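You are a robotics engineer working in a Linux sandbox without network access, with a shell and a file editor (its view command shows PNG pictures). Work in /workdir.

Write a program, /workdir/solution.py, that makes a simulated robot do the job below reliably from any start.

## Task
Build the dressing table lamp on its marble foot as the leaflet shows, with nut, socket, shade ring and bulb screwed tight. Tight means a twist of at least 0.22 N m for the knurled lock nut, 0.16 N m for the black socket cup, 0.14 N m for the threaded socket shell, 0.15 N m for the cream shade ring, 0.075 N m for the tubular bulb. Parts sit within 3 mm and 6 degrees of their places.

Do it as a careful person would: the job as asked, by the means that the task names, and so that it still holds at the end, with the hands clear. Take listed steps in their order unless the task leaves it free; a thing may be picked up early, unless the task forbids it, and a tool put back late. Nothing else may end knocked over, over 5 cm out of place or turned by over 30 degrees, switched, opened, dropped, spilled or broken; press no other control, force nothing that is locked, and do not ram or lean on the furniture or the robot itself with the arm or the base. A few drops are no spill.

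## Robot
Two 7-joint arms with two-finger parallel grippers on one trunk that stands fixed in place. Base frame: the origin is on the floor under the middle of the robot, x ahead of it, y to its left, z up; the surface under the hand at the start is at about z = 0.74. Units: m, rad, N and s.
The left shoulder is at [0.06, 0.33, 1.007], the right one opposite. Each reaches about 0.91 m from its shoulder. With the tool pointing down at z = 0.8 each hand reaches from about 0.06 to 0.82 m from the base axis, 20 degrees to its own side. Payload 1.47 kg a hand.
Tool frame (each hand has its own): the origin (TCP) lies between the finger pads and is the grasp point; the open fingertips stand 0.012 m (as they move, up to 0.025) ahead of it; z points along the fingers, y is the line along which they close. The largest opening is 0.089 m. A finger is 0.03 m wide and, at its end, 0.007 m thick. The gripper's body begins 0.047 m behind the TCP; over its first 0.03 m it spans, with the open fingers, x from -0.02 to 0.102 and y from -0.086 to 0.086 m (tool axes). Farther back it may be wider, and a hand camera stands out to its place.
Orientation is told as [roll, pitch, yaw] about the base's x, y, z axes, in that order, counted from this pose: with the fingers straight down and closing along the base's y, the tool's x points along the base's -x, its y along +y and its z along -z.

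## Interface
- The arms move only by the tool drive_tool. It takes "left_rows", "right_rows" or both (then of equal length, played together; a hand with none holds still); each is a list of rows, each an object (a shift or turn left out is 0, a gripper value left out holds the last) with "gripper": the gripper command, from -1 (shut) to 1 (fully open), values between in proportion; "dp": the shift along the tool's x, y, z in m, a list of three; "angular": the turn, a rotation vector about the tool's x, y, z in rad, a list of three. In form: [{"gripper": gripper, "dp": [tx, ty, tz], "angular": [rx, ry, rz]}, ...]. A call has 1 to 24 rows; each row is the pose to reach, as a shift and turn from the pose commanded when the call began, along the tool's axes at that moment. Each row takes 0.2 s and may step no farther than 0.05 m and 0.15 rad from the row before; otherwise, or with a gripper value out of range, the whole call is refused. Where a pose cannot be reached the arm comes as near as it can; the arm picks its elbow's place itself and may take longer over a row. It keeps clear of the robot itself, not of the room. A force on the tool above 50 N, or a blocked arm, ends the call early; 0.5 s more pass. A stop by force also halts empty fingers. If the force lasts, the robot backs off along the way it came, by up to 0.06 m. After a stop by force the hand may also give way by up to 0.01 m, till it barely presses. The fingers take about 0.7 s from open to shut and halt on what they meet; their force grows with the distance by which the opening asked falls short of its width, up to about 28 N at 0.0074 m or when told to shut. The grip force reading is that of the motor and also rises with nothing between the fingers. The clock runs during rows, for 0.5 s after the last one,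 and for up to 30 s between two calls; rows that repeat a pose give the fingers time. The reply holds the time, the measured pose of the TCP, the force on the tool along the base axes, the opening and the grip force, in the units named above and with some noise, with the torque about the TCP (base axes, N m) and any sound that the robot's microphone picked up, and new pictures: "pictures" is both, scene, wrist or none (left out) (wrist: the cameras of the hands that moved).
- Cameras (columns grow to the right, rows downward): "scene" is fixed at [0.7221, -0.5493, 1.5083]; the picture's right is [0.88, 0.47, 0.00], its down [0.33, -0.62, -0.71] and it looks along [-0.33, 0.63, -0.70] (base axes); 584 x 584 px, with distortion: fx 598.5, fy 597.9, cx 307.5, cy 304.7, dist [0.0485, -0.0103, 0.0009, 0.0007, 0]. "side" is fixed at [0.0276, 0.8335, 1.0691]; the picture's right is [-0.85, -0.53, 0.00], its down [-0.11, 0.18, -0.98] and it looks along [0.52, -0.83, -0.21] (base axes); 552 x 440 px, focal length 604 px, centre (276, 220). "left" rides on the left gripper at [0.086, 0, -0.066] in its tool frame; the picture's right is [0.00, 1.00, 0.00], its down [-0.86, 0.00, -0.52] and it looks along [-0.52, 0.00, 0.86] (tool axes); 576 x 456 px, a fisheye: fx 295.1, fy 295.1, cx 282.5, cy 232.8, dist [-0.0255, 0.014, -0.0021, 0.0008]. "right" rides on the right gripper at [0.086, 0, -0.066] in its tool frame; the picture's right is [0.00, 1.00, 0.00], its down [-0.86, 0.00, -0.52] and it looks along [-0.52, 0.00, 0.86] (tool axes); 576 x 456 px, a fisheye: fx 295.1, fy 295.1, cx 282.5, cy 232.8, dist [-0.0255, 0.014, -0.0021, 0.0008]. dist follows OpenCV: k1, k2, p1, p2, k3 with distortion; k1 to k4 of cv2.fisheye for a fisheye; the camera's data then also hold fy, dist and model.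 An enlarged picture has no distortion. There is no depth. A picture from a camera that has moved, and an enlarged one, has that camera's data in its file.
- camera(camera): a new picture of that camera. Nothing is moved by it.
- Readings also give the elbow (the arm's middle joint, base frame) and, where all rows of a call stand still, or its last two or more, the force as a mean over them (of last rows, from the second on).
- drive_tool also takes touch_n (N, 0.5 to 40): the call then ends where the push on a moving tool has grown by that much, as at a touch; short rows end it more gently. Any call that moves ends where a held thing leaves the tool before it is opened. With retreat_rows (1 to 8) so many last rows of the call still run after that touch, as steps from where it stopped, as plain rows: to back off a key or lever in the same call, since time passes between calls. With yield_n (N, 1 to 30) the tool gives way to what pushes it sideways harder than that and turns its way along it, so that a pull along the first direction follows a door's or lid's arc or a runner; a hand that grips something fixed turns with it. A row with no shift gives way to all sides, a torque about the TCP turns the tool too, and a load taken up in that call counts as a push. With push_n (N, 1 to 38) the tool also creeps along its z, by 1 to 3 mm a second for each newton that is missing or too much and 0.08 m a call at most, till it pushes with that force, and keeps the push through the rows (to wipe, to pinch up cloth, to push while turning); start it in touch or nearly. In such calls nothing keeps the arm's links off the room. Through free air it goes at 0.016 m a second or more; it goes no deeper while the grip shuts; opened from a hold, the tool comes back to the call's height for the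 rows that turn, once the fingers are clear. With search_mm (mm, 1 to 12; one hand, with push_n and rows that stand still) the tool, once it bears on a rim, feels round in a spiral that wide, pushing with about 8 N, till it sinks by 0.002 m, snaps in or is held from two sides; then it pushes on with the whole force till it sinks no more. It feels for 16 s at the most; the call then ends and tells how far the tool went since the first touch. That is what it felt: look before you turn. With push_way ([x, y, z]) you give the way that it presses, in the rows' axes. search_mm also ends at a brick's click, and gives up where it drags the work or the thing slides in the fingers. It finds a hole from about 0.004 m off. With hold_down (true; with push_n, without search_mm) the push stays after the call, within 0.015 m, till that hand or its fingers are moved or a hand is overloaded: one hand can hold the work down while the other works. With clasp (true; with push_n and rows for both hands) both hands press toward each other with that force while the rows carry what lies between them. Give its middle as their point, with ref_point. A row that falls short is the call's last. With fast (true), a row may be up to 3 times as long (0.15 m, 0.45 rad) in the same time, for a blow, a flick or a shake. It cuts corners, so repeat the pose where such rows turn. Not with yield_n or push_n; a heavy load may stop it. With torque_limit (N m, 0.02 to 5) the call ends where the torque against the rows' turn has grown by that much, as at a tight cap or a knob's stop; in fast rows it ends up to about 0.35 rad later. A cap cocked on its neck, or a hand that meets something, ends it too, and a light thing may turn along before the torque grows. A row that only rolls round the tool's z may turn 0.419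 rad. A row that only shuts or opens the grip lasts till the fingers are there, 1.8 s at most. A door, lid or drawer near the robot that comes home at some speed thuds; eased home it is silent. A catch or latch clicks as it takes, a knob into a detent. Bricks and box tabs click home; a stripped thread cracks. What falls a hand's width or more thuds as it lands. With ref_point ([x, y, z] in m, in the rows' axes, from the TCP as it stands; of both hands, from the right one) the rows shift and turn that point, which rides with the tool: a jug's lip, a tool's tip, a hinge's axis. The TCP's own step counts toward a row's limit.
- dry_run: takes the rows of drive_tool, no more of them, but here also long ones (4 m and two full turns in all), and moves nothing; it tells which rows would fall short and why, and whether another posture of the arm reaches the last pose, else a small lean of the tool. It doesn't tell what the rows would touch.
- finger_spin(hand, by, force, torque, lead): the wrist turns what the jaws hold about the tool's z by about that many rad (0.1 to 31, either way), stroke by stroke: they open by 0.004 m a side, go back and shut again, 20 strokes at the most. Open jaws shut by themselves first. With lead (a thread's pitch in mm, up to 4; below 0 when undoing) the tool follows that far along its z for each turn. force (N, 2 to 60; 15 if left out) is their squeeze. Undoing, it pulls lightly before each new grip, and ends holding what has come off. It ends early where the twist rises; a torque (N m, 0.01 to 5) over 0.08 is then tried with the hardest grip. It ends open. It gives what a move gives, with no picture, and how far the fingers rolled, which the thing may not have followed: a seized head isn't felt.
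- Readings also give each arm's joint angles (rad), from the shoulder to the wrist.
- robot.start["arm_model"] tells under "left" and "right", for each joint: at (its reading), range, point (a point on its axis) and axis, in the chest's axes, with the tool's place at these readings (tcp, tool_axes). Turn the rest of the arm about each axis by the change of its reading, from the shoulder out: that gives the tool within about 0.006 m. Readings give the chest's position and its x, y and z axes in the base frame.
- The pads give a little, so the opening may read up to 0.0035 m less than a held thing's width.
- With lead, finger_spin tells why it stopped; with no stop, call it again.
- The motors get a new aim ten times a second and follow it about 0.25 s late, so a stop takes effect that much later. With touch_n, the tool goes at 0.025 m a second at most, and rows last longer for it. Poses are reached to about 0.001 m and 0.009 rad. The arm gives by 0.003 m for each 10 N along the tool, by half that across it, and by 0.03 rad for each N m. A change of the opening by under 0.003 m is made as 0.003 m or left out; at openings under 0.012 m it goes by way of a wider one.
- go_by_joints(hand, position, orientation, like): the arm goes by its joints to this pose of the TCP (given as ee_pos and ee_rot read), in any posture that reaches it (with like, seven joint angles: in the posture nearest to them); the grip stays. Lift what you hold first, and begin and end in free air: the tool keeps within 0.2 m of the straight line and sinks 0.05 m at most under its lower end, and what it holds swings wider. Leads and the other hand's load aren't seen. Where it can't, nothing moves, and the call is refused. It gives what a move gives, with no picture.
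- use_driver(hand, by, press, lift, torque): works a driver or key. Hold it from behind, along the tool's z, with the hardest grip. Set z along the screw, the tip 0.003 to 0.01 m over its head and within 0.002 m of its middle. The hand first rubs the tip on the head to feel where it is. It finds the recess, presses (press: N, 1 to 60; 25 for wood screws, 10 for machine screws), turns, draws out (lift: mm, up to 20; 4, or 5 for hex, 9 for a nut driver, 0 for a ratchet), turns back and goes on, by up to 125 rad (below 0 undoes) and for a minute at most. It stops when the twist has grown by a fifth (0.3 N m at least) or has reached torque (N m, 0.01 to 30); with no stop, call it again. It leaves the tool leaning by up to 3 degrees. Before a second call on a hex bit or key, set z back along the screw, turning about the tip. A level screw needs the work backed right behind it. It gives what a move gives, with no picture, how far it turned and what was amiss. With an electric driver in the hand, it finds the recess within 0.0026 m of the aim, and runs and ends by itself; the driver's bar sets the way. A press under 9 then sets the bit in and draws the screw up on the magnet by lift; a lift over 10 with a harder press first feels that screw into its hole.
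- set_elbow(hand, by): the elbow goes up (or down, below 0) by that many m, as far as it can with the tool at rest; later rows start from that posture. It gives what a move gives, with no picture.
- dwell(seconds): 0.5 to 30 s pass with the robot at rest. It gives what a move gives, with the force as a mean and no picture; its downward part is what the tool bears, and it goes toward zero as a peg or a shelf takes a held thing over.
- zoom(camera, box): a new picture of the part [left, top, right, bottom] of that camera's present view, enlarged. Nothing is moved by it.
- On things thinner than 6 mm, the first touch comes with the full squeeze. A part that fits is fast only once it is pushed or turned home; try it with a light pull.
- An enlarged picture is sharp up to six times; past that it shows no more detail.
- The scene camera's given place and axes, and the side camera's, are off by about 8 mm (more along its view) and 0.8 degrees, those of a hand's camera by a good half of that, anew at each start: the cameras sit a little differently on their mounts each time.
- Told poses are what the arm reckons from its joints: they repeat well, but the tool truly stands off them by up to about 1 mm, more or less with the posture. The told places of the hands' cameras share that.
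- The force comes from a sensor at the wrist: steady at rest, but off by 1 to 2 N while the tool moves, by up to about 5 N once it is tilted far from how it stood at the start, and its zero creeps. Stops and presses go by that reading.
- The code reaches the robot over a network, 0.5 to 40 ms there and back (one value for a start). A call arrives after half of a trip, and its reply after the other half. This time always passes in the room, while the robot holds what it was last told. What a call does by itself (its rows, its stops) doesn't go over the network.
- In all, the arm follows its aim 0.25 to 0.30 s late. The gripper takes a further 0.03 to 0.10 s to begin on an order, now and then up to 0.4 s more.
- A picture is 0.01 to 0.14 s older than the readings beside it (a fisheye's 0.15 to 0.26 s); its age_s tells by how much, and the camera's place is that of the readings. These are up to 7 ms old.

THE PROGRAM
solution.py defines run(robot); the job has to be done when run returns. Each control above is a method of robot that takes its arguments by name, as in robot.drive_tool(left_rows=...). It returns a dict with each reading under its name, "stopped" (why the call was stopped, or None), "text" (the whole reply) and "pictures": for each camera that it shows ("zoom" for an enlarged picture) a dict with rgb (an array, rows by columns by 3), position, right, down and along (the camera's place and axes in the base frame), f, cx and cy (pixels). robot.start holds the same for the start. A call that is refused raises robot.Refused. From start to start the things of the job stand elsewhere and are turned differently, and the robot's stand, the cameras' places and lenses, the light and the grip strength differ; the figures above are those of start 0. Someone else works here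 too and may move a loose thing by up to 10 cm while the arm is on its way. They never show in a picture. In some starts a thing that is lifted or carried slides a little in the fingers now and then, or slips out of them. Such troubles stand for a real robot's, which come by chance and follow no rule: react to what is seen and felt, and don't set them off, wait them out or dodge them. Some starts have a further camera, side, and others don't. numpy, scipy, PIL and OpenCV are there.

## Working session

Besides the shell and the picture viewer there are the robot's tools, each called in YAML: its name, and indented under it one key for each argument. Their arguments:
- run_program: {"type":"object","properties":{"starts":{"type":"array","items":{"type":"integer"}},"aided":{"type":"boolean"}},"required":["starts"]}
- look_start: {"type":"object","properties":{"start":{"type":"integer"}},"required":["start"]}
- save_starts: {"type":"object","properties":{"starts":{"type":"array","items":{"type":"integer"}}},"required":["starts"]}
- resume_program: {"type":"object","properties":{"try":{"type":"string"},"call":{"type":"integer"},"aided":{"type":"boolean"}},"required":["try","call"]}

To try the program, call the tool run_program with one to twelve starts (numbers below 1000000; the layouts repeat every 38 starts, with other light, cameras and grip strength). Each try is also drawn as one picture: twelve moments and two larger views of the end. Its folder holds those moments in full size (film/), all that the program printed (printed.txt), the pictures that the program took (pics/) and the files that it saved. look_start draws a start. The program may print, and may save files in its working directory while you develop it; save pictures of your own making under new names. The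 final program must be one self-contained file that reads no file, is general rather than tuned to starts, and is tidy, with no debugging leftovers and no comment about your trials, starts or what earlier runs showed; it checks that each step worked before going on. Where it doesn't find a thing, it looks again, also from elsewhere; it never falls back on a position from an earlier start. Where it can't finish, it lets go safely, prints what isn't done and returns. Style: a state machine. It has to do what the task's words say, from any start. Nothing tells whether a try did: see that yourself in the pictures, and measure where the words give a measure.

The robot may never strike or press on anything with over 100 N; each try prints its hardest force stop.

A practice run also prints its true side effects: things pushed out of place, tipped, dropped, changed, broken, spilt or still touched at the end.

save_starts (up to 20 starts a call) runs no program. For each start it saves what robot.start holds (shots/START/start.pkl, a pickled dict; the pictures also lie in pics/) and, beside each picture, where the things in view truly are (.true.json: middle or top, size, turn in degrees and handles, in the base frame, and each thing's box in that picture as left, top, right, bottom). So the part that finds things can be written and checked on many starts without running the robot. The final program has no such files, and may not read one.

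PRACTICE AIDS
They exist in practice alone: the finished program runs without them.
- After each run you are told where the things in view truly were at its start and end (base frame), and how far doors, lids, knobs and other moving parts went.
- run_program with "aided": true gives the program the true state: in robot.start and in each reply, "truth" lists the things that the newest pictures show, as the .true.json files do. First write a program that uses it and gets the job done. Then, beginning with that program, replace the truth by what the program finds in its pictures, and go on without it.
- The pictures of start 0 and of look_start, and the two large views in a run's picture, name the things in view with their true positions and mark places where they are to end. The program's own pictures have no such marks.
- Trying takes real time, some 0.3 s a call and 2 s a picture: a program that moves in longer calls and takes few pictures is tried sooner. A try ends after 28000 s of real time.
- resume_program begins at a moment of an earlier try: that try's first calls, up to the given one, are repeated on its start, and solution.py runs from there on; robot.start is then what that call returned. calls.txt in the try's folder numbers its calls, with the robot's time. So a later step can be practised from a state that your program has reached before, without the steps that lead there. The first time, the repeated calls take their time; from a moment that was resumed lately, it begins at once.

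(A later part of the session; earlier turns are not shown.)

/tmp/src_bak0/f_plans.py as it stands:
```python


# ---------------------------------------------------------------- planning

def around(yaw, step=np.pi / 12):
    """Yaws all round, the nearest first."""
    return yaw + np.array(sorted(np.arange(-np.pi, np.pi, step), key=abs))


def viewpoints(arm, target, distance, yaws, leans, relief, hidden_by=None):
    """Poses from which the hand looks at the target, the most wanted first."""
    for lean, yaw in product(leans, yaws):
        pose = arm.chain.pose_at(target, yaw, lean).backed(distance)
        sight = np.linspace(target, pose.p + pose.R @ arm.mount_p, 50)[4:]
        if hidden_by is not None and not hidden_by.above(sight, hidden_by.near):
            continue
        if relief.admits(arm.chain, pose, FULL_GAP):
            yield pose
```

```bash
cd /workdir; cat src/c_sight.py src/c_tell.py src/d_arm.py
```

```text
# ---------------------------------------------------------------- the table seen from above

WOOD_HUE, MAT_HUE = np.array([0.11, -0.22]), np.array([-0.135, 0.06])
CELL = 0.002
CORNER = np.array([0.06, -0.72])
CELLS = CORNER + CELL * np.moveaxis(np.indices((470, 720)), 0, -1)


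def cell_of(points):
    cells = np.round((points[..., :2] - CORNER) / CELL).astype(int)
    return (np.clip(cells[..., 0], 0, CELLS.shape[0] - 1),
            np.clip(cells[..., 1], 0, CELLS.shape[1] - 1))


def disc(radius):
    width = 2 * round(radius / CELL) + 1
    return cv2.getStructuringElement(cv2.MORPH_ELLIPSE, (width, width))


def grown(mask, by):
    """The mask widened by that much, or narrowed if it is below zero."""
    if by < 0:
        return ~grown(~mask, -by)
    return cv2.distanceTransform((~mask).astype(np.uint8), cv2.DIST_L2, 5) * CELL <= by


def patches(mask):
    """The connected patches of a mask, the largest first."""
    labels, n = ndimage.label(mask)
    sizes = np.bincount(labels.ravel())[1:]
    return [labels == i + 1 for i in np.argsort(-sizes)[:40]]


def filled(mask, outline=cv2.convexHull):
    """The area inside an outline drawn round the mask."""
    area = np.zeros(mask.shape, np.uint8)
    if mask.any():
        corners = outline(cv2.findNonZero(mask.astype(np.uint8)))
        cv2.fillConvexPoly(area, np.round(corners * 8.0).astype(np.int32), 1, shift=3)
    return area > 0


def hue_of(tones):
    """How much redder and how much bluer than green: shade leaves that as it is."""
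    return tones[..., [0, 2]] - tones[..., [1]]


def unlike(tones, ground):
    """Where the hue differs from that of the ground round about, or the brightness sharply."""
    looks = np.dstack([hue_of(tones), tones[..., 1]])
    weight = cv2.blur(ground.astype(np.float32), (41, 41))[..., None]
    usual = cv2.blur(looks * ground[..., None], (41, 41)) + 0.02 * np.median(looks[ground], axis=0)
    off = looks - usual / (weight + 0.02)
    sharp = cv2.morphologyEx(tones[..., 1], cv2.MORPH_GRADIENT, disc(0.003)) > 0.25
    return ((np.hypot(off[..., 0], off[..., 1]) > 0.085) | (off[..., 2] > 0.4)
            | (sharp & (off[..., 2] < -0.3)))


class PlanView:
    """A wide picture laid on the table: where it shows mat, bare ground and other things."""

    def __init__(self, view):
        places = np.dstack([CELLS, np.full(CELLS.shape[:2], MAT_Z)])
        self.view, self.pixels = view, view.project(places).astype(np.float32)
        self.seen = view.shows(places)
        tones = cv2.remap(view.tones, self.pixels, None, cv2.INTER_LINEAR)
        hue, light = hue_of(tones), tones[..., 1]
        warmth = hue[..., 0] - hue[..., 1]
        wood = self._like(hue, light, self.seen & (warmth > np.percentile(warmth[self.seen], 85) - 0.12))
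        self.cast = np.median(hue[wood], axis=0) - WOOD_HUE
        mat = self._like(hue, light, np.linalg.norm(hue - self.cast - MAT_HUE, axis=2) < 0.06)
        self.mat = filled(patches(grown(grown(mat, -0.002), 0.002))[0])
        broad = [p for p in patches(grown(wood, -0.004)) if p.sum() * CELL ** 2 > 0.003]
        self.table = filled(self.mat | grown(np.any(broad, axis=0), 0.004))
        odd = np.where(self.mat, unlike(tones, mat & self.mat), unlike(tones, wood & ~self.mat))
        border = grown(self.mat, 0.007) & ~grown(self.mat, -0.003)
        odd &= self.seen & grown(self.table, -0.004) & ~border
        odd = ndimage.binary_fill_holes(grown(grown(odd, 0.006), -0.006))
        self.odd = grown(grown(odd, -0.004), 0.004)
        self.bare = self.seen & self.table & ~self.odd

    def _like(self, hue, light, sample):
        """The cells that look like most of the sample, in light or half shade."""
        sample = sample & self.seen & (light > np.log(90))
        if sample.sum() * CELL ** 2 < 0.01:
            raise Trouble("the mat and the table are not in view")
        return (self.seen & (np.linalg.norm(hue - np.median(hue[sample], axis=0), axis=2) < 0.11)
                & (np.abs(light - np.median(light[sample]) + 0.1) < 0.45))

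    def covered(self, thing):
        """The cells that the thing hides in this picture."""
        mask = thing.cover(self.view).astype(np.uint8)
        return cv2.remap(mask, self.pixels, None, cv2.INTER_NEAREST) > 0


# ---------------------------------------------------------------- telling things apart

def axes_at(*tilts):
    """Directions about 15 degrees apart at these tilts (degrees)."""
    return [np.sin(tilt) * heading(yaw) + np.cos(tilt) * UP for tilt in np.radians(tilts)
            for yaw in np.linspace(0, 2 * np.pi, 1 + int(24 * np.sin(tilt)), endpoint=False)]


STANDING, ANY_WAY = [UP, -UP], axes_at(*range(0, 181, 15))
COLOURS = {"brass": ((0.1, -0.42, 0.0), (0.17, 0.28, 2.0)),
           "teal": ((-0.6, 0.02, 0.0), (0.35, 0.15, 2.0)),
           "walnut": ((0.15, -0.08, -0.4), (0.15, 0.12, 1.0)),
           "pink": ((0.2, 0.06, 0.2), (0.17, 0.09, 1.0)),
           "steel": ((-0.05, 0.02, 0.0), (0.11, 0.1, 2.0)),
           "black": ((-0.04, 0.03, -0.6), (0.09, 0.09, 0.9)),
           "white": ((-0.03, -0.03, 0.35), (0.1, 0.11, 0.7)),
           "amber": ((0.24, -0.45, 0.0), (0.15, 0.25, 1.0)),
           "beech": ((0.06, -0.19, 0.3), (0.09, 0.09, 1.0))}


@lru_cache(maxsize=None)
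def sketch(shape, slant, distance):
    eye = distance * np.array([np.sin(slant), 0, np.cos(slant)])
    return shape.edges(eye, max(0.002, shape.size / 12))


def resting(thing, eye, ground):
    """The thing, slid along the line of sight till it rests on the ground."""
    sight = (eye - thing.p) / (eye - thing.p)[2]
    for _ in range(2):
        points = thing.points
        thing = thing.moved(sight * np.max(ground[cell_of(points)] - points[:, 2]))
    return thing


def unsteadiness(thing, ground):
    """How far its middle lies outside the points on which it rests."""
    points = thing.points
    gaps = points[:, 2] - ground[cell_of(points)]
    support = cv2.convexHull(np.float32(1000 * points[gaps < gaps.min() + 0.003, :2]))
    return max(0.0, -cv2.pointPolygonTest(support, (1000 * thing.p[:2]).tolist(), True) / 1000)


class Search:
    """Slides sketches of shapes over a picture's edges, up to span from a point."""

    PIXEL = 0.0009
    WAYS = 8

    def __init__(self, view, point, span, size):
        self.eye, self.point = view.p, point
        self.far = np.linalg.norm(point - view.p)
        self.axes = frame_about(unit(point - view.p))
        self.span, self.size = int(span / self.PIXEL), int(1.3 * size / self.PIXEL)
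        half = self.span + self.size
        grid = (np.moveaxis(np.indices((4 * half + 1,) * 2), 0, -1) / 2 - half) * self.PIXEL
        tones = cv2.remap(view.tones, view.project(point + grid @ self.axes[:, :2].T).astype(
            np.float32), None, cv2.INTER_LINEAR, borderMode=cv2.BORDER_REPLICATE)
        du, dv = np.gradient(cv2.GaussianBlur(tones, (0, 0), 0.8), axis=(0, 1))
        maps = []
        for way in np.arange(self.WAYS) * np.pi / self.WAYS:
            across = np.sum((dv * np.cos(way) - du * np.sin(way)) ** 2, axis=2)
            along = np.sum((du * np.cos(way) + dv * np.sin(way)) ** 2, axis=2)
            strength = (across / (across + 0.04 ** 2 + 4 * along)).astype(np.float32)
            maps.append(cv2.GaussianBlur(strength, (0, 0), 1.5)[::2, ::2])
        self.windows = np.lib.stride_tricks.sliding_window_view(
            np.array(maps), (2 * self.span + 1,) * 2, axis=(1, 2))

    def place(self, shape, axis):
        """Where the shape fits best with its axis that way."""
        back = -self.axes[:, 2]
        R = frame_about(axis, back)
        rise = MAT_Z - np.min(shape.points @ R[2]) - self.point[2]
        far = self.far - rise / back[2]
        slant = np.arccos(np.clip(axis @ back, -1, 1))
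        places, directions, outer = sketch(shape, round(slant * 16) / 16,
                                           1.25 ** round(np.log(far) / np.log(1.25)))
        places, directions = (v @ R.T @ self.axes for v in (places, directions))
        at = places[:, :2] / (far + places[:, 2:]) * self.far / self.PIXEL
        u, v = np.clip(np.round(at).astype(int) + self.size, 0, 2 * self.size).T
        way = np.round(np.arctan2(directions[:, 1], directions[:, 0]) * self.WAYS / np.pi)
        weight = np.where(outer, 1, 0.5).astype(np.float32)
        scores = np.tensordot(weight / weight.sum(), self.windows[way.astype(int) % self.WAYS, u, v], 1)
        shift = (np.array(np.unravel_index(scores.argmax(), scores.shape)) - self.span) * self.PIXEL
        p = self.eye + self.axes @ np.r_[shift, self.far] * far / self.far
        return Thing(shape, p, R, float(scores.max()))


def best_spin(thing, views, others=()):
    """The thing, turned about its axis so that its square fits best."""
    if thing.shape.square is None:
        return thing
    spins = [thing.moved(0, thing.R[:, 2] * angle) for angle in np.radians(np.arange(0, 90, 6))]
    return max(spins, key=lambda spin: sum(EdgeTrace(spin, view, 0.0015, others).match()
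                                           for view in views))


def refine(thing, view, ground, others=()):
    """Fits a thing to one picture, on the footing that it rests on the ground."""
    sight = frame_about(unit(view.p - thing.p))
    for reach in (0.004, 0.002):
        thing = resting(thing, view.p, ground)
        if reach < 0.004:
            thing = best_spin(thing, [view], others)
        slack = (0.02, 0.02, 0.0002) + ((1e-5,) * 3 if thing.is_flat else (0.3,) * 3)
        thing = fit(thing, [view], reach, slack, sight, others)
        if thing.is_flat:
            thing = thing.aligned(UP * np.sign(thing.R[2, 2]))
    return thing


def colour_seen(thing, view):
    """Its middling hue in the picture, and how much lighter it is than its surroundings."""
    sight = frame_about(unit(thing.p - view.p))
    across = np.linspace(-1, 1, 21) * thing.shape.size
    behind = thing.p + np.array(list(product(across, across, across[-1:]))) @ sight.T
    tones = cv2.remap(view.tones, view.project(behind)[None].astype(np.float32), None,
                      cv2.INTER_LINEAR, borderMode=cv2.BORDER_REPLICATE)[0]
    on = thing.blocks(behind, view.p)
    return np.r_[np.median(hue_of(tones[on]), axis=0) - view.cast,
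                 np.median(tones[on, 1]) - np.median(tones[~on, 1])]


def off_colour(thing, view):
    """By how many spreads its colour in the picture lies outside the range of its material."""
    middle, spread = COLOURS[thing.shape.colour]
    return max(0.0, np.linalg.norm((colour_seen(thing, view) - middle) / spread) - 1)


def recognise(view, point, shapes, axes, ground, others=(), span=0.03):
    """The likeliest of these shapes near the point, each with its axis along one of the axes."""
    search = Search(view, point, span, max(shape.size for shape in shapes))
    guesses = []
    for shape in shapes:
        placed = [search.place(shape, axis) for axis in axes
                  if axis[2] > -0.01 or not shape.symmetric]
        guesses += sorted(placed, key=lambda thing: -thing.match)[:5]
    guesses.sort(key=lambda thing: 0.1 * off_colour(thing, view) - thing.match)
    found = [refine(guess, view, ground, others) for guess in guesses[:4 + len(axes) // 25]]
    for thing in found:
        thing.match -= (0.25 * off_colour(thing, view) + min(0.2, 25 * unsteadiness(thing, ground))
                        + 0.08 * (thing.shape.height < 0.02 and thing.tilt > 1.2))
    return sorted(found, key=lambda thing: -thing.match)


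# ---------------------------------------------------------------- the arms

def hand_boxes(gap):
    """Corners of boxes round the gripper: first four for the fingers, last two for the camera."""
    side, tip = 500 * gap, 1000 * tip_reach(gap)
    finger = np.array([[(-15, 0, -38), (15, 7, 0)], [(-11, 0, -45), (11, 13, -10)],
                       [(-12, 0, -60), (12, 27, -36)], [(-10, 0, -90), (10, 48, -56)]])
    fingers = [(box + [0, side, tip]) * [1, sign, 1] for box in finger for sign in (1, -1)]
    body = [[(-22, -52, -80), (30, 52, -45)], [(-58, -52, -180), (38, 52, -80)],
            [(30, -8, -125), (80, 8, -92)], [(76, -14, -95), (104, 14, -65)]]
    return np.sort(np.concatenate([fingers, body]), axis=1) / 1000


@lru_cache(maxsize=None)
def hand_points(gap):
    """Points on the fingers' ends, and on the rest of the gripper, in the tool's frame."""
    def skin(boxes, spacing):
        points = []
        for low, high in boxes:
            lines = [np.linspace(a, b, int((b - a) / spacing) + 2) for a, b in zip(low, high)]
            grid = np.stack(np.meshgrid(*lines), axis=-1).reshape(-1, 3)
            points.append(grid[((grid == low) | (grid == high)).any(axis=1)])
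        return np.vstack(points)

    boxes = hand_boxes(gap)
    return skin(boxes[:4], 0.005), skin(boxes[4:], 0.015)


@dataclass
class Hand:
    """A gripper as it stood for a picture."""
    p: np.ndarray
    R: np.ndarray
    gap: float

    def blocks(self, points, eye):
        eye, way = (eye - self.p) @ self.R, (points - eye) @ self.R + 1e-9
        hidden = np.zeros(len(points), bool)
        for low, high in hand_boxes(self.gap)[:-2]:
            a, b = (low - 0.0015 - eye) / way, (high + 0.0015 - eye) / way
            enters, leaves = np.minimum(a, b).max(axis=1), np.maximum(a, b).min(axis=1)
            hidden |= (enters < leaves) & (enters > 0) & (enters < 0.9)
        return hidden


class Kinematics:
    """An arm's chain, to tell in advance what it reaches in an easy posture."""

    def __init__(self, model, chest):
        self.at = np.array(model["at"])
        self.limits = np.array(model["range"])
        self.points = np.array(model["point"]) + chest
        self.axes = unit(model["axis"])
        self.tcp = np.array(model["tcp"]) + chest
        self.tool = Rotation.from_matrix(np.array(model["tool_axes"]).T).as_matrix()
        self.shoulder = self.points[0]
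        self.sense = np.sign(self.axes[0, 2])

    def forward(self, q):
        R, t, points, axes = np.eye(3), np.zeros(3), [], []
        for point, axis, angle in zip(self.points, self.axes, q - self.at):
            points.append(R @ point + t)
            axes.append(R @ axis)
            step = turn(axis * angle)
            t, R = t + R @ (point - step @ point), R @ step
        return R @ self.tcp + t, R @ self.tool, np.array(points), np.array(axes)

    def bearing(self, p):
        return np.arctan2(p[1] - self.shoulder[1], p[0] - self.shoulder[0])

    def pose_at(self, p, yaw, lean=0.0, roll=0.0):
        """The pose with that yaw, by whole turns, which leaves the wrist nearest to its middle."""
        middle = self.bearing(p) + np.pi
        return Pose(p, middle + wrap(yaw - middle), lean, roll)

    def solve(self, pose, margin=0.12):
        """Joint angles for the pose with the elbow up, or None if near a limit."""
        R, bearing = pose.R, self.bearing(pose.p)
        q = np.array([self.sense * bearing, 0.3, 0, 1.8, 0, 1.0,
                      self.sense * (bearing + np.pi - pose.yaw)])
        low, high = self.limits[:, 0] + margin, self.limits[:, 1] - margin
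        low[3] = 0.62
        for i in range(30):
            q = np.clip(q, low, high)
            p_now, R_now, points, axes = self.forward(q)
            miss = np.r_[pose.p - p_now, 0.3 * cv2.Rodrigues(R @ R_now.T)[0].ravel()]
            if i > 5 and np.linalg.norm(miss) < 5e-4:
                return q
            jac = np.vstack([np.cross(axes, p_now - points).T, 0.3 * axes.T])
            inverse = jac.T @ np.linalg.inv(jac @ jac.T + 1e-4 * np.eye(6))
            step = inverse @ miss
            if i < 20:
                step -= (np.eye(7) - inverse @ jac)[:, 2] * 0.5 * q[2]
            q = q + step * min(1.0, 0.4 / (np.abs(step).max() + 1e-9))
        return None


class Arm:
    """One arm with its gripper and hand camera."""

    def __init__(self, robot, side, readings):
        self.robot, self.side, self.readings = robot, side, readings
        self.chain = Kinematics(robot.start["arm_model"][side], robot.start["chest position"])
        self.lens = {k: v for k, v in robot.start["pictures"][side].items() if k != "rgb"}
        self.mount_error = np.zeros(6)
        self.cast = 0.0
        self.load = None
        outwards = np.sign(self.chain.shoulder[1])
        self.home = self.chain.pose_at(np.array([0.3, 0.52 * outwards, 1.1]), np.pi)
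        told = View(self.lens, self.mount_error)
        self.mount_p, self.mount_R = self.R.T @ (told.p - self.p), self.R.T @ told.R

    def call(self, control, **arguments):
        try:
            reply = getattr(self.robot, control)(**arguments)
        except self.robot.Refused as refusal:
            raise Trouble(f"{control} was refused: {refusal}") from None
        self.readings.update(reply)
        return reply

    def read(self, name):
        return np.array(self.readings[f"{self.side}_{name}"], float)

    @property
    def p(self):
        return self.read("ee_pos")

    @property
    def R(self):
        return Rotation.from_euler("xyz", self.read("ee_rot")).as_matrix() @ TOOL_DOWN

    @property
    def gap(self):
        return float(self.read("finger_gap"))

    @property
    def pose(self):
        yaw, lean, roll = attitude_of(self.R)
        wound = (self.chain.bearing(self.p) + np.pi
                 - self.chain.sense * self.read("joint angles")[6])
        return Pose(self.p, wound + wrap(yaw - wound), lean, roll)

    @property
    def is_home(self):
        return np.linalg.norm(self.p - self.home.p) < 0.02

    def is_holding(self, shape):
        return shape.width - 0.005 < self.gap < shape.width + 0.003

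    def drive(self, rows, **options):
        return self.call("drive_tool", **{f"{self.side}_rows": rows}, **options)

    def move(self, goal, step=0.04, **options):
        """Goes straight to the goal. Returns whether a touch that was asked for stopped it."""
        start = self.pose
        angle = np.abs(goal.attitude - start.attitude).sum()
        n = int(max(np.linalg.norm(goal.p - start.p) / step, angle / 0.125)) + 1
        path = [start.towards(goal, (i + 1) / n) for i in range(n)]
        if "touch_n" not in options:
            path += [goal] * 2
        for first in range(0, len(path), 24):
            p, R = self.p, self.R
            rows = [{"dp": (R.T @ (way.p - p)).tolist(), "angular": turn_between(R, way.R).tolist()}
                    for way in path[first:first + 24]]
            stopped = self.drive(rows, **options)["stopped"]
            if stopped and "as much as was asked" in stopped:
                return True
            if stopped:
                raise Trouble(stopped)
        if np.linalg.norm(goal.p - self.p) > 0.006:
            raise Trouble(f"the {self.side} arm fell short")
        return False

    def settle(self, goal):
        """Goes to a goal near by, and makes up for what the arm falls short of it."""
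        for _ in range(3):
            self.move(goal, 0.02)
            if np.linalg.norm(goal.p - self.p) < 0.0003:
                break

    def set_gap(self, gap):
        self.drive([{"gripper": 2 * min(gap / FULL_GAP, 1.0) - 1}])

    def swing(self, pose):
        """Goes to the pose by the joints, into the easy posture."""
        angles = Rotation.from_matrix(pose.R @ TOOL_DOWN).as_euler("xyz")
        stopped = self.call("go_by_joints", hand=self.side, position=pose.p.tolist(),
                            orientation=angles.tolist(),
                            like=self.chain.solve(pose).tolist())["stopped"]
        if stopped:
            raise Trouble(stopped)

    def route(self, goal, relief, gap):
        """Poses over the start, on the way and over the goal, as low as leaves room."""
        start = self.pose
        points = np.vstack([*hand_points(round(gap, 3)),
                            *([self.load.points] if self.load else [])])

        def is_free(a, b):
            way = np.linspace(a, b, int(np.abs(a - b).max() / 0.04) + 2)
            return all(relief.passes(self.chain, q, points) for q in way)

        def over(pose):
            for rise in np.arange(0, 0.36, 0.025):
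                raised = pose.shifted(UP * rise)
                q = self.chain.solve(raised)
                if q is not None and relief.passes(self.chain, q, points):
                    yield raised, q

        first, last = list(over(start)), list(over(goal))
        drift = self.read("joint angles") - first[0][1] if first else 0
        if np.abs(drift).max() > 0.5:
            first = [(pose, q + drift) for pose, q in first]
        pairs = sorted(product(first, last), key=lambda pair: (
            max(pair[0][0].p[2], pair[1][0].p[2]), -min(pair[0][0].p[2], pair[1][0].p[2])))
        for (a, qa), (b, qb) in pairs:
            if is_free(qa, qb):
                return [a, b]
        halfway = start.towards(goal, 0.5)
        for inwards in (0.0, 0.2, 0.4):
            via = halfway.shifted(inwards * (self.chain.shoulder - halfway.p)).at_height(1.16)
            q = self.chain.solve(via)
            ends = [next((pose for pose, at in poses if is_free(at, q)), None)
                    for poses in (first, last) if q is not None]
            if ends and all(ends):
                return [ends[0], via, ends[1]]
        raise Trouble(f"no free way for the {self.side} arm")

    def travel(self, goal, relief, gap=None):
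        """Goes up, over and down to the goal; the fingers take the gap before coming down."""
        first, *rest = self.route(goal, relief, max(gap or 0, self.gap))
        if first.p[2] > self.p[2] + 0.005:
            self.move(first)
        for pose in rest:
            self.swing(pose)
        if gap and abs(gap - self.gap) > 0.002:
            self.set_gap(gap)
        self.move(goal)

    def camera_at(self, p, R):
        """The hand camera as it stands with the tool at p, R, without a picture."""
        axes = R @ self.mount_R
        lens = dict(self.lens, position=p + R @ self.mount_p,
                    right=axes[:, 0], down=axes[:, 1], along=axes[:, 2])
        return View(lens, self.mount_error)

    def view(self, picture):
        return View(picture, self.mount_error, Hand(self.p, self.R, self.gap), self.cast)

    def plan_view(self):
        plan = PlanView(self.view(self.call("camera", camera=self.side)["pictures"][self.side]))
        self.cast = plan.cast
        return plan

    def zoom(self, centre, radius):
        """An enlarged picture of the ball of that radius about centre."""
        camera = self.camera_at(self.p, self.R)
        across = frame_about(unit(centre - camera.p))
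        around = np.linspace(0, 2 * np.pi, 12, endpoint=False)
        rim = centre + radius * np.stack([np.cos(around), np.sin(around)], 1) @ across[:, :2].T
        pixels = camera.project(rim)
        size = np.array(self.robot.start["pictures"][self.side]["rgb"].shape[1::-1])
        low = np.clip(pixels.min(0), 0, size - 24).astype(int)
        high = np.clip(pixels.max(0), low + 24, size).astype(int)
        reply = self.call("zoom", camera=self.side, box=[*low.tolist(), *high.tolist()])
        return self.view(reply["pictures"]["zoom"])
```

```bash
cd /workdir; cat src/e_bench.py src/f_plans.py
```

```text
# ---------------------------------------------------------------- what stands where

class Relief:
    """The heights that a hand has to keep above; things count as wider by the margin."""

    def __init__(self, ground, heights, margin):
        self.close = np.maximum(cv2.dilate(ground, disc(0.002)), cv2.dilate(heights, disc(margin)))
        self.near = cv2.dilate(self.close, disc(0.006)) + 0.003
        self.far = cv2.dilate(self.near, np.ones((19, 19), np.uint8)) + 0.018
        self.arm_room = cv2.dilate(self.near, np.ones((45, 45), np.uint8)) + 0.05

    @staticmethod
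    def above(points, heights):
        return bool(np.all(points[:, 2] > heights[cell_of(points)]))

    def clears(self, pose, gap):
        """Whether the hand fits there, and so may come straight down to there."""
        fingers, rest = hand_points(round(gap, 3))
        R = pose.R
        return (self.above(pose.p + fingers @ R.T, self.close)
                and self.above(pose.p + rest @ R.T, self.near))

    def clears_arm(self, chain, q):
        p, R, joints, _ = chain.forward(q)
        links = np.linspace([joints[3], joints[4], joints[6]],
                            [joints[4], joints[6], p - 0.19 * R[:, 2]], 6)
        return self.above(links.reshape(-1, 3), self.arm_room)

    def passes(self, chain, q, points):
        """Whether the arm, and these points of the tool's frame, have room to swing by."""
        p, R, _, _ = chain.forward(q)
        return self.above(p + points @ R.T, self.far) and self.clears_arm(chain, q)

    def admits(self, chain, pose, gap):
        """Whether the arm reaches the pose and has room there."""
        q = chain.solve(pose) if self.clears(pose, gap) else None
        return q is not None and self.clears_arm(chain, q)


class Bench:
    """The table with its mat, the loose things, and the lamp from its foot upwards."""

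    def __init__(self, shoulders):
        self.shoulders = shoulders
        self.things, self.lamp = [], []
        self.mat_seen, self.mat, self.table, self.bare, self.bulky = np.zeros(
            (5, *CELLS.shape[:2]), bool)

    def take_in(self, plan):
        self.mat_seen |= plan.mat
        self.mat = filled(self.mat_seen, lambda cells: cv2.boxPoints(cv2.minAreaRect(cells)))
        self.table |= plan.table
        self.bare |= plan.bare
        clutter = self.table & ~self.bare & ~self.mat
        self.bulky = clutter & grown(grown(clutter, -0.035), 0.04)

    def missing(self, expected):
        """Those of the expected shapes whose place is not known."""
        left = list(expected)
        for thing in self.things:
            if thing.shape in left:
                left.remove(thing.shape)
        return left

    def forget_moved(self, plan):
        """Drops the things in whose place the picture shows bare ground."""
        def is_gone(thing):
            cells = plan.covered(thing)
            return cells.any() and plan.bare[cells].mean() > 0.5

        self.things = [thing for thing in self.things if not is_gone(thing)]

    def accounted_for(self, plan):
        return np.any([self.bulky, *map(plan.covered, self.things + self.lamp)], axis=0)

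    def spots_to_look_at(self, plan):
        """Cells in the patches that no known thing accounts for, each with a point over it."""
        patchy = plan.odd & ~grown(self.accounted_for(plan), 0.004) & grown(self.mat, 0.25)
        depth = cv2.distanceTransform(patchy.astype(np.uint8), cv2.DIST_L2, 5) * CELL
        while depth.max() > 0.005:
            cell = np.unravel_index(depth.argmax(), depth.shape)
            depth[np.linalg.norm(CELLS - CELLS[cell], axis=2) < 0.035] = 0
            sight = plan.view.p - np.r_[CELLS[cell], MAT_Z]
            yield cell, np.r_[CELLS[cell], MAT_Z] + 0.012 * sight / sight[2]

    def identify(self, plan, zoom, expected):
        """Looks closely at the patches of the plan view, for the expected shapes that are missing."""
        spots = [(cell, point, zoom(point, 0.075)) for cell, point
                 in islice(self.spots_to_look_at(plan), 30 if self.missing(expected) else 0)]
        for axes, least in ((STANDING, 0.67), (ANY_WAY, 0.5)):
            shapes = list(dict.fromkeys(self.missing(expected)))
            taken = self.accounted_for(plan)
            found = [thing for cell, point, view in spots if shapes and not taken[cell]
                     for thing in recognise(view, point, shapes, axes, self.ground,
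                                            self.things + self.lamp)]
            for thing in sorted(found, key=lambda thing: -thing.match - 2 * thing.shape.size):
                cells = plan.covered(thing)
                if (thing.match > least and thing.shape in self.missing(expected)
                        and cells.sum() < 2 * (cells & ~taken).sum()
                        and cells.sum() < 3 * (cells & plan.odd).sum()):
                    self.things.append(thing)
                    taken |= cells

    @property
    def ground(self):
        return np.where(self.mat, MAT_Z, TABLE_Z).astype(np.float32)

    @property
    def middle(self):
        return np.r_[CELLS[self.mat].mean(axis=0), MAT_Z]

    @property
    def lamp_top(self):
        return max(thing.points[:, 2].max() for thing in self.lamp)

    def free_spots(self, relief, shape):
        """Places on the mat with room for the shape, the roomiest first."""
        room = cv2.distanceTransform((relief.close < MAT_Z + 0.001).astype(np.uint8), cv2.DIST_L2, 5)
        room = room * CELL * grown(self.mat, -shape.size - 0.012)
        for _ in range(10):
            cell = np.unravel_index(room.argmax(), room.shape)
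            if room[cell] > shape.size + 0.01:
                yield np.r_[CELLS[cell], MAT_Z]
            room[np.linalg.norm(CELLS - CELLS[cell], axis=2) < 0.07] = 0

    def heights(self, without=()):
        """Bulky things count as slopes that rise away from the robot, as the leaflet does."""
        slope = np.minimum(1.5 * CELL * np.cumsum(self.bulky, axis=0), 0.27)
        heights = (TABLE_Z + np.where(self.bulky, 0.008 + slope, 0)).astype(np.float32)
        pieces = [piece for thing in self.things + self.lamp if thing not in without
                  for piece in thing.pieces]
        for piece in sorted(pieces, key=lambda piece: piece[:, 2].max()):
            corners = np.round((piece[:, 1::-1] - CORNER[::-1]) / CELL * 8).astype(np.int32)
            cv2.fillConvexPoly(heights, cv2.convexHull(corners), piece[:, 2].max(), shift=3)
        for shoulder in self.shoulders:
            heights[np.linalg.norm(CELLS - shoulder[:2], axis=2) < 0.08] = shoulder[2] + 0.06
        return heights

    def relief(self, without=(), margin=0.004):
        return Relief(self.ground, self.heights(without), margin)


# ---------------------------------------------------------------- planning

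MOUNT_LEANS = (0.0, 0.3, -0.3, 0.55, -0.55)
SET_DOWN_LEANS = (0.0, 0.25, -0.25, 0.5, -0.5, 0.38, -0.75, -1.0, -1.1, -1.2)
CLEARANCES = ((0.007, 0.016), (0.004, 0.012), (0.002, 0.008))
HOVER = 0.04


def around(yaw, step=np.pi / 12):
    """Yaws all round, the nearest first."""
    return yaw + np.array(sorted(np.arange(-np.pi, np.pi, step), key=abs))


def viewpoints(arm, target, distance, yaws, leans, relief, hidden_by=None):
    """Poses from which the hand looks at the target, the most wanted first."""
    for lean, yaw in product(leans, yaws):
        pose = arm.chain.pose_at(target, yaw, lean).backed(distance)
        sight = np.linspace(target, pose.p + pose.R @ arm.mount_p, 50)[8:]
        if hidden_by is not None and not hidden_by.above(sight, hidden_by.close):
            continue
        if relief.admits(arm.chain, pose, FULL_GAP):
            yield pose


def uprighting(load):
    """The tool's lean and roll at which a thing, given in the tool's frame, stands upright."""
    return -np.arcsin(load.R[0, 2]), np.arctan2(load.R[1, 2], -load.R[2, 2])


def carrying(arm, load, middle, *attitude):
    """The tool's pose that has the middle of its load at that place."""
    pose = arm.chain.pose_at(middle, *attitude)
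    return pose.shifted(-pose.R @ load.p)


def above(pose, thing):
    """The pose, raised till the fingertips are well over the thing."""
    tips = pose.p + fingertips(thing.shape.width) @ pose.R.T
    return pose.shifted(UP * max(0.03, thing.points[:, 2].max() + 0.018 - tips[:, 2].min()))


def let_go(thing):
    """How a thing that is let go on the mat comes to rest."""
    if thing.tilt < 0.8:
        thing = thing.aligned(UP)
    return thing.moved(UP * (MAT_Z - thing.points[:, 2].min()))


def fingertips(gap):
    side = gap / 2 + 0.007
    return np.array(list(product((-0.015, 0.015), (-side, side), [tip_reach(gap)])))


def firmness(load):
    """How far within the pads the best stretch of a held thing's band lies."""
    low, high = load.shape.band
    band = load.p + np.arange(low, high + 1e-4, 0.001)[:, None] * load.R[:, 2]
    inside = np.minimum(0.015 - np.abs(band[:, 0]), tip_reach(load.shape.width) - band[:, 2])
    inside = np.sort(np.clip(inside, 0, 0.008))
    return inside[-10:].mean() + 0.1 * inside.mean() - 0.02 * abs(band[:, 0].mean())


@lru_cache(maxsize=None)
def holds(shape, upright):
    """Ways to hold a shape that stands upright at that lean of the tool, the firmest first."""
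    R, boxes = tool_frame(0, upright).T, hand_boxes(shape.width + 0.002)[:-3]

    def has_room(load):
        points = load.points[:, None]
        return not np.all((points > boxes[:, 0]) & (points < boxes[:, 1]), axis=2).any()

    middle = UP * tip_reach(shape.width) - shape.band.mean() * R[:, 2]
    loads = [Thing(shape, middle + (x, 0, -depth), R)
             for x in np.linspace(-0.01, 0.01, 11) for depth in np.arange(-0.002, 0.014, 0.0005)]
    return [load for load in sorted(loads, key=firmness, reverse=True)
            if firmness(load) > 0.001 and has_room(load)]


def suits(step, load, slack=0.0):
    """Whether a hand that holds the part like this keeps off the lamp and its rod."""
    axis, shape = load.R[:, 2], load.shape
    underside = load.p - axis * shape.height / 2
    tips = np.min((fingertips(shape.width) - underside) @ axis)
    rod = underside + np.linspace(0, max(FOOT.height - step.seat, 0), 60)[:, None] * axis
    in_palm = (rod[:, 2] < -0.042 - slack) & (rod[:, 0] > -0.03 + slack)
    return tips > step.tips - 0.0004 - slack and not in_palm.any()


@lru_cache(maxsize=None)
def holds_to_mount(step):
    """For each lean, the holds that suit the step and are not much weaker than they need be."""
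    found = {lean: [load for load in holds(step.shape, lean) if suits(step, load)]
             for lean in MOUNT_LEANS}
    least = 0.45 * max(firmness(loads[0]) for loads in found.values() if loads)
    return {lean: [load for load in loads if firmness(load) > least] for lean, loads in found.items()}


@lru_cache(maxsize=None)
def holds_to_set_down(shape, lean, slant):
    """The holds in which the shape, at that slant, meets the ground before the fingers do."""
    up = tool_frame(0, lean)[2]
    return [load for load in holds(shape, lean + slant)
            if (fingertips(shape.width) @ up).min() > (load.points @ up).min() + 0.0009]


def attitudes(thing, upright, yaw):
    """Ways to turn the tool to the thing for holds with that upright lean, the handiest first."""
    ends = [thing.axis, -thing.axis] if thing.shape.symmetric else [thing.axis]
    frames = [frame_about(end, heading(yaw) if thing.is_flat else UP) for end in ends]
    found = [attitude_of(frame @ tool_frame(spin, upright)) for frame in frames for spin in around(0)]
    return sorted((way for way in found if -1.25 < way[1] < 0.6 and abs(way[2]) < 0.65),
                  key=lambda way: awkwardness(way, yaw))


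def awkwardness(attitude, yaw):
    return 0.5 * abs(wrap(attitude[0] - yaw)) + abs(attitude[1]) + 2 * abs(attitude[2])


@dataclass
class Grasp:
    """How an arm takes a thing, and where it sets it down if it cannot go straight to the lamp."""
    arm: Arm
    pose: Pose
    load: Thing
    opening: float
    set_down: Pose = None


class Planner:
    """Finds ways to bring one thing to its place on the lamp, with a given clearance."""

    def __init__(self, bench, arms, step, thing, clearance):
        self.bench, self.arms, self.step = bench, arms, step
        margin, extra = clearance
        self.opening = step.shape.width + extra
        self.relief = bench.relief([thing], margin)
        self.round_lamp = bench.relief([thing, *bench.lamp], margin)

    def nearest_arms(self, p):
        return sorted(self.arms, key=lambda arm: np.linalg.norm(p - arm.chain.shoulder))

    def seat_poses(self, arm, load, yaws):
        """Poses in which the arm has its load on the lamp, and can come there from above."""
        seat = np.r_[self.bench.lamp[0].p[:2], self.step.rest]
        rise = self.bench.lamp_top + HOVER + self.step.shape.height / 2 - self.step.rest
        for yaw in yaws:
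            pose = carrying(arm, load, seat, yaw, *uprighting(load))
            if (self.round_lamp.admits(arm.chain, pose, self.opening)
                    and arm.chain.solve(pose.shifted(UP * rise)) is not None):
                yield pose

    def grasp(self, arm, thing, attitude, loads):
        """The firmest of these holds that the hand has room for, if any."""
        R = tool_frame(*attitude)
        places = thing.p - np.reshape([load.p for load in loads], (-1, 3)) @ R.T
        tips = places[:, None] + fingertips(thing.shape.width) @ R.T
        free = np.all(tips[..., 2] > self.relief.close[cell_of(tips)] + 0.0005, axis=1)
        for i in np.flatnonzero(free)[:50:7]:
            pose = carrying(arm, loads[i], thing.p, *attitude)
            if self.relief.clears(pose, self.opening):
                return Grasp(arm, pose, loads[i], self.opening)
        return None

    def reaches(self, arm, pose, thing):
        return (self.relief.admits(arm.chain, pose, self.opening)
                and arm.chain.solve(above(pose, thing)) is not None)

    def to_lamp(self, thing):
        """A grasp that takes it straight to the lamp: if it stands, or would not stand set down."""
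        if not (thing.is_flat and thing.tilt < 1 or thing.shape is BULB):
            return None
        for (upright, loads), arm in product(holds_to_mount(self.step).items(),
                                             self.nearest_arms(thing.p)):
            for attitude in attitudes(thing, upright, arm.pose.yaw) if loads else []:
                grasp = self.grasp(arm, thing, attitude, loads)
                if grasp and self.reaches(arm, grasp.pose, thing):
                    if any(self.seat_poses(arm, grasp.load, around(attitude[0], np.pi / 6))):
                        return grasp
                    break
        return None

    def shifting_grasps(self, thing, slants):
        """Grasps from which it can be set down at one of these slants, each with the lean for it."""
        options = []
        for rank, arm in enumerate(self.nearest_arms(thing.p)):
            for lean, slant in product(SET_DOWN_LEANS, slants):
                loads = holds_to_set_down(thing.shape, lean, slant)
                for attitude in attitudes(thing, lean + slant, arm.pose.yaw) if loads else []:
                    grasp = self.grasp(arm, thing, attitude, loads)
                    if grasp:
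                        cost = (rank + abs(lean) + 2.5 * abs(slant) + awkwardness(attitude, arm.pose.yaw)
                                - 1000 * min(firmness(grasp.load), 0.0045))
                        options.append((cost, grasp, lean))
        for _, grasp, lean in sorted(options, key=lambda option: option[0]):
            if self.reaches(grasp.arm, grasp.pose, thing):
                yield grasp, lean

    def set_down_pose(self, arm, load, lean):
        """Where to put the load down at that lean, so that it can be taken on from there."""
        for spot in self.bench.free_spots(self.relief, load.shape):
            for yaw in around(arm.chain.bearing(spot) + np.pi, np.pi / 6):
                pose = carrying(arm, load, spot, yaw, lean)
                pose = pose.shifted(UP * (MAT_Z - load.carried(pose).points[:, 2].min()))
                placed = let_go(load.carried(pose))
                if self.reaches(arm, pose, placed):
                    if self.to_lamp(placed) or (not placed.is_flat
                                                and any(self.shifting_grasps(placed, [0.0]))):
                        return pose
                    break
        return None

    def to_mat(self, thing, slants):
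        """A grasp that takes it to a free spot on the mat."""
        for grasp, lean in islice(self.shifting_grasps(thing, slants), 6):
            grasp.set_down = self.set_down_pose(grasp.arm, grasp.load, lean)
            if grasp.set_down:
                return grasp
        return None

    def to_stand(self, thing):
        """A grasp that stands it up; a squat thing settles by itself from a slant."""
        is_squat = thing.shape.height < thing.shape.radius
        return self.to_mat(thing, (0.0, 0.3, -0.3, 0.55, -0.55) if is_squat else (0.0,))

    def to_lie(self, thing):
        """A grasp that lays it down where there is room to stand it up."""
        return self.to_mat(thing, (np.pi / 2, -np.pi / 2)) if thing.tilt > 1 else None


def plan_grasp(bench, arms, step, thing):
    """The most direct way with room to spare; the tightest clearance only as a last resort."""
    planners = [Planner(bench, arms, step, thing, clearance) for clearance in CLEARANCES]
    for group in (planners[:-1], planners[-1:]):
        for way, planner in product((Planner.to_lamp, Planner.to_stand, Planner.to_lie), group):
            grasp = way(planner, thing)
            if grasp:
                return grasp
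    raise Trouble(f"no way to take the {thing.shape.name}")
```

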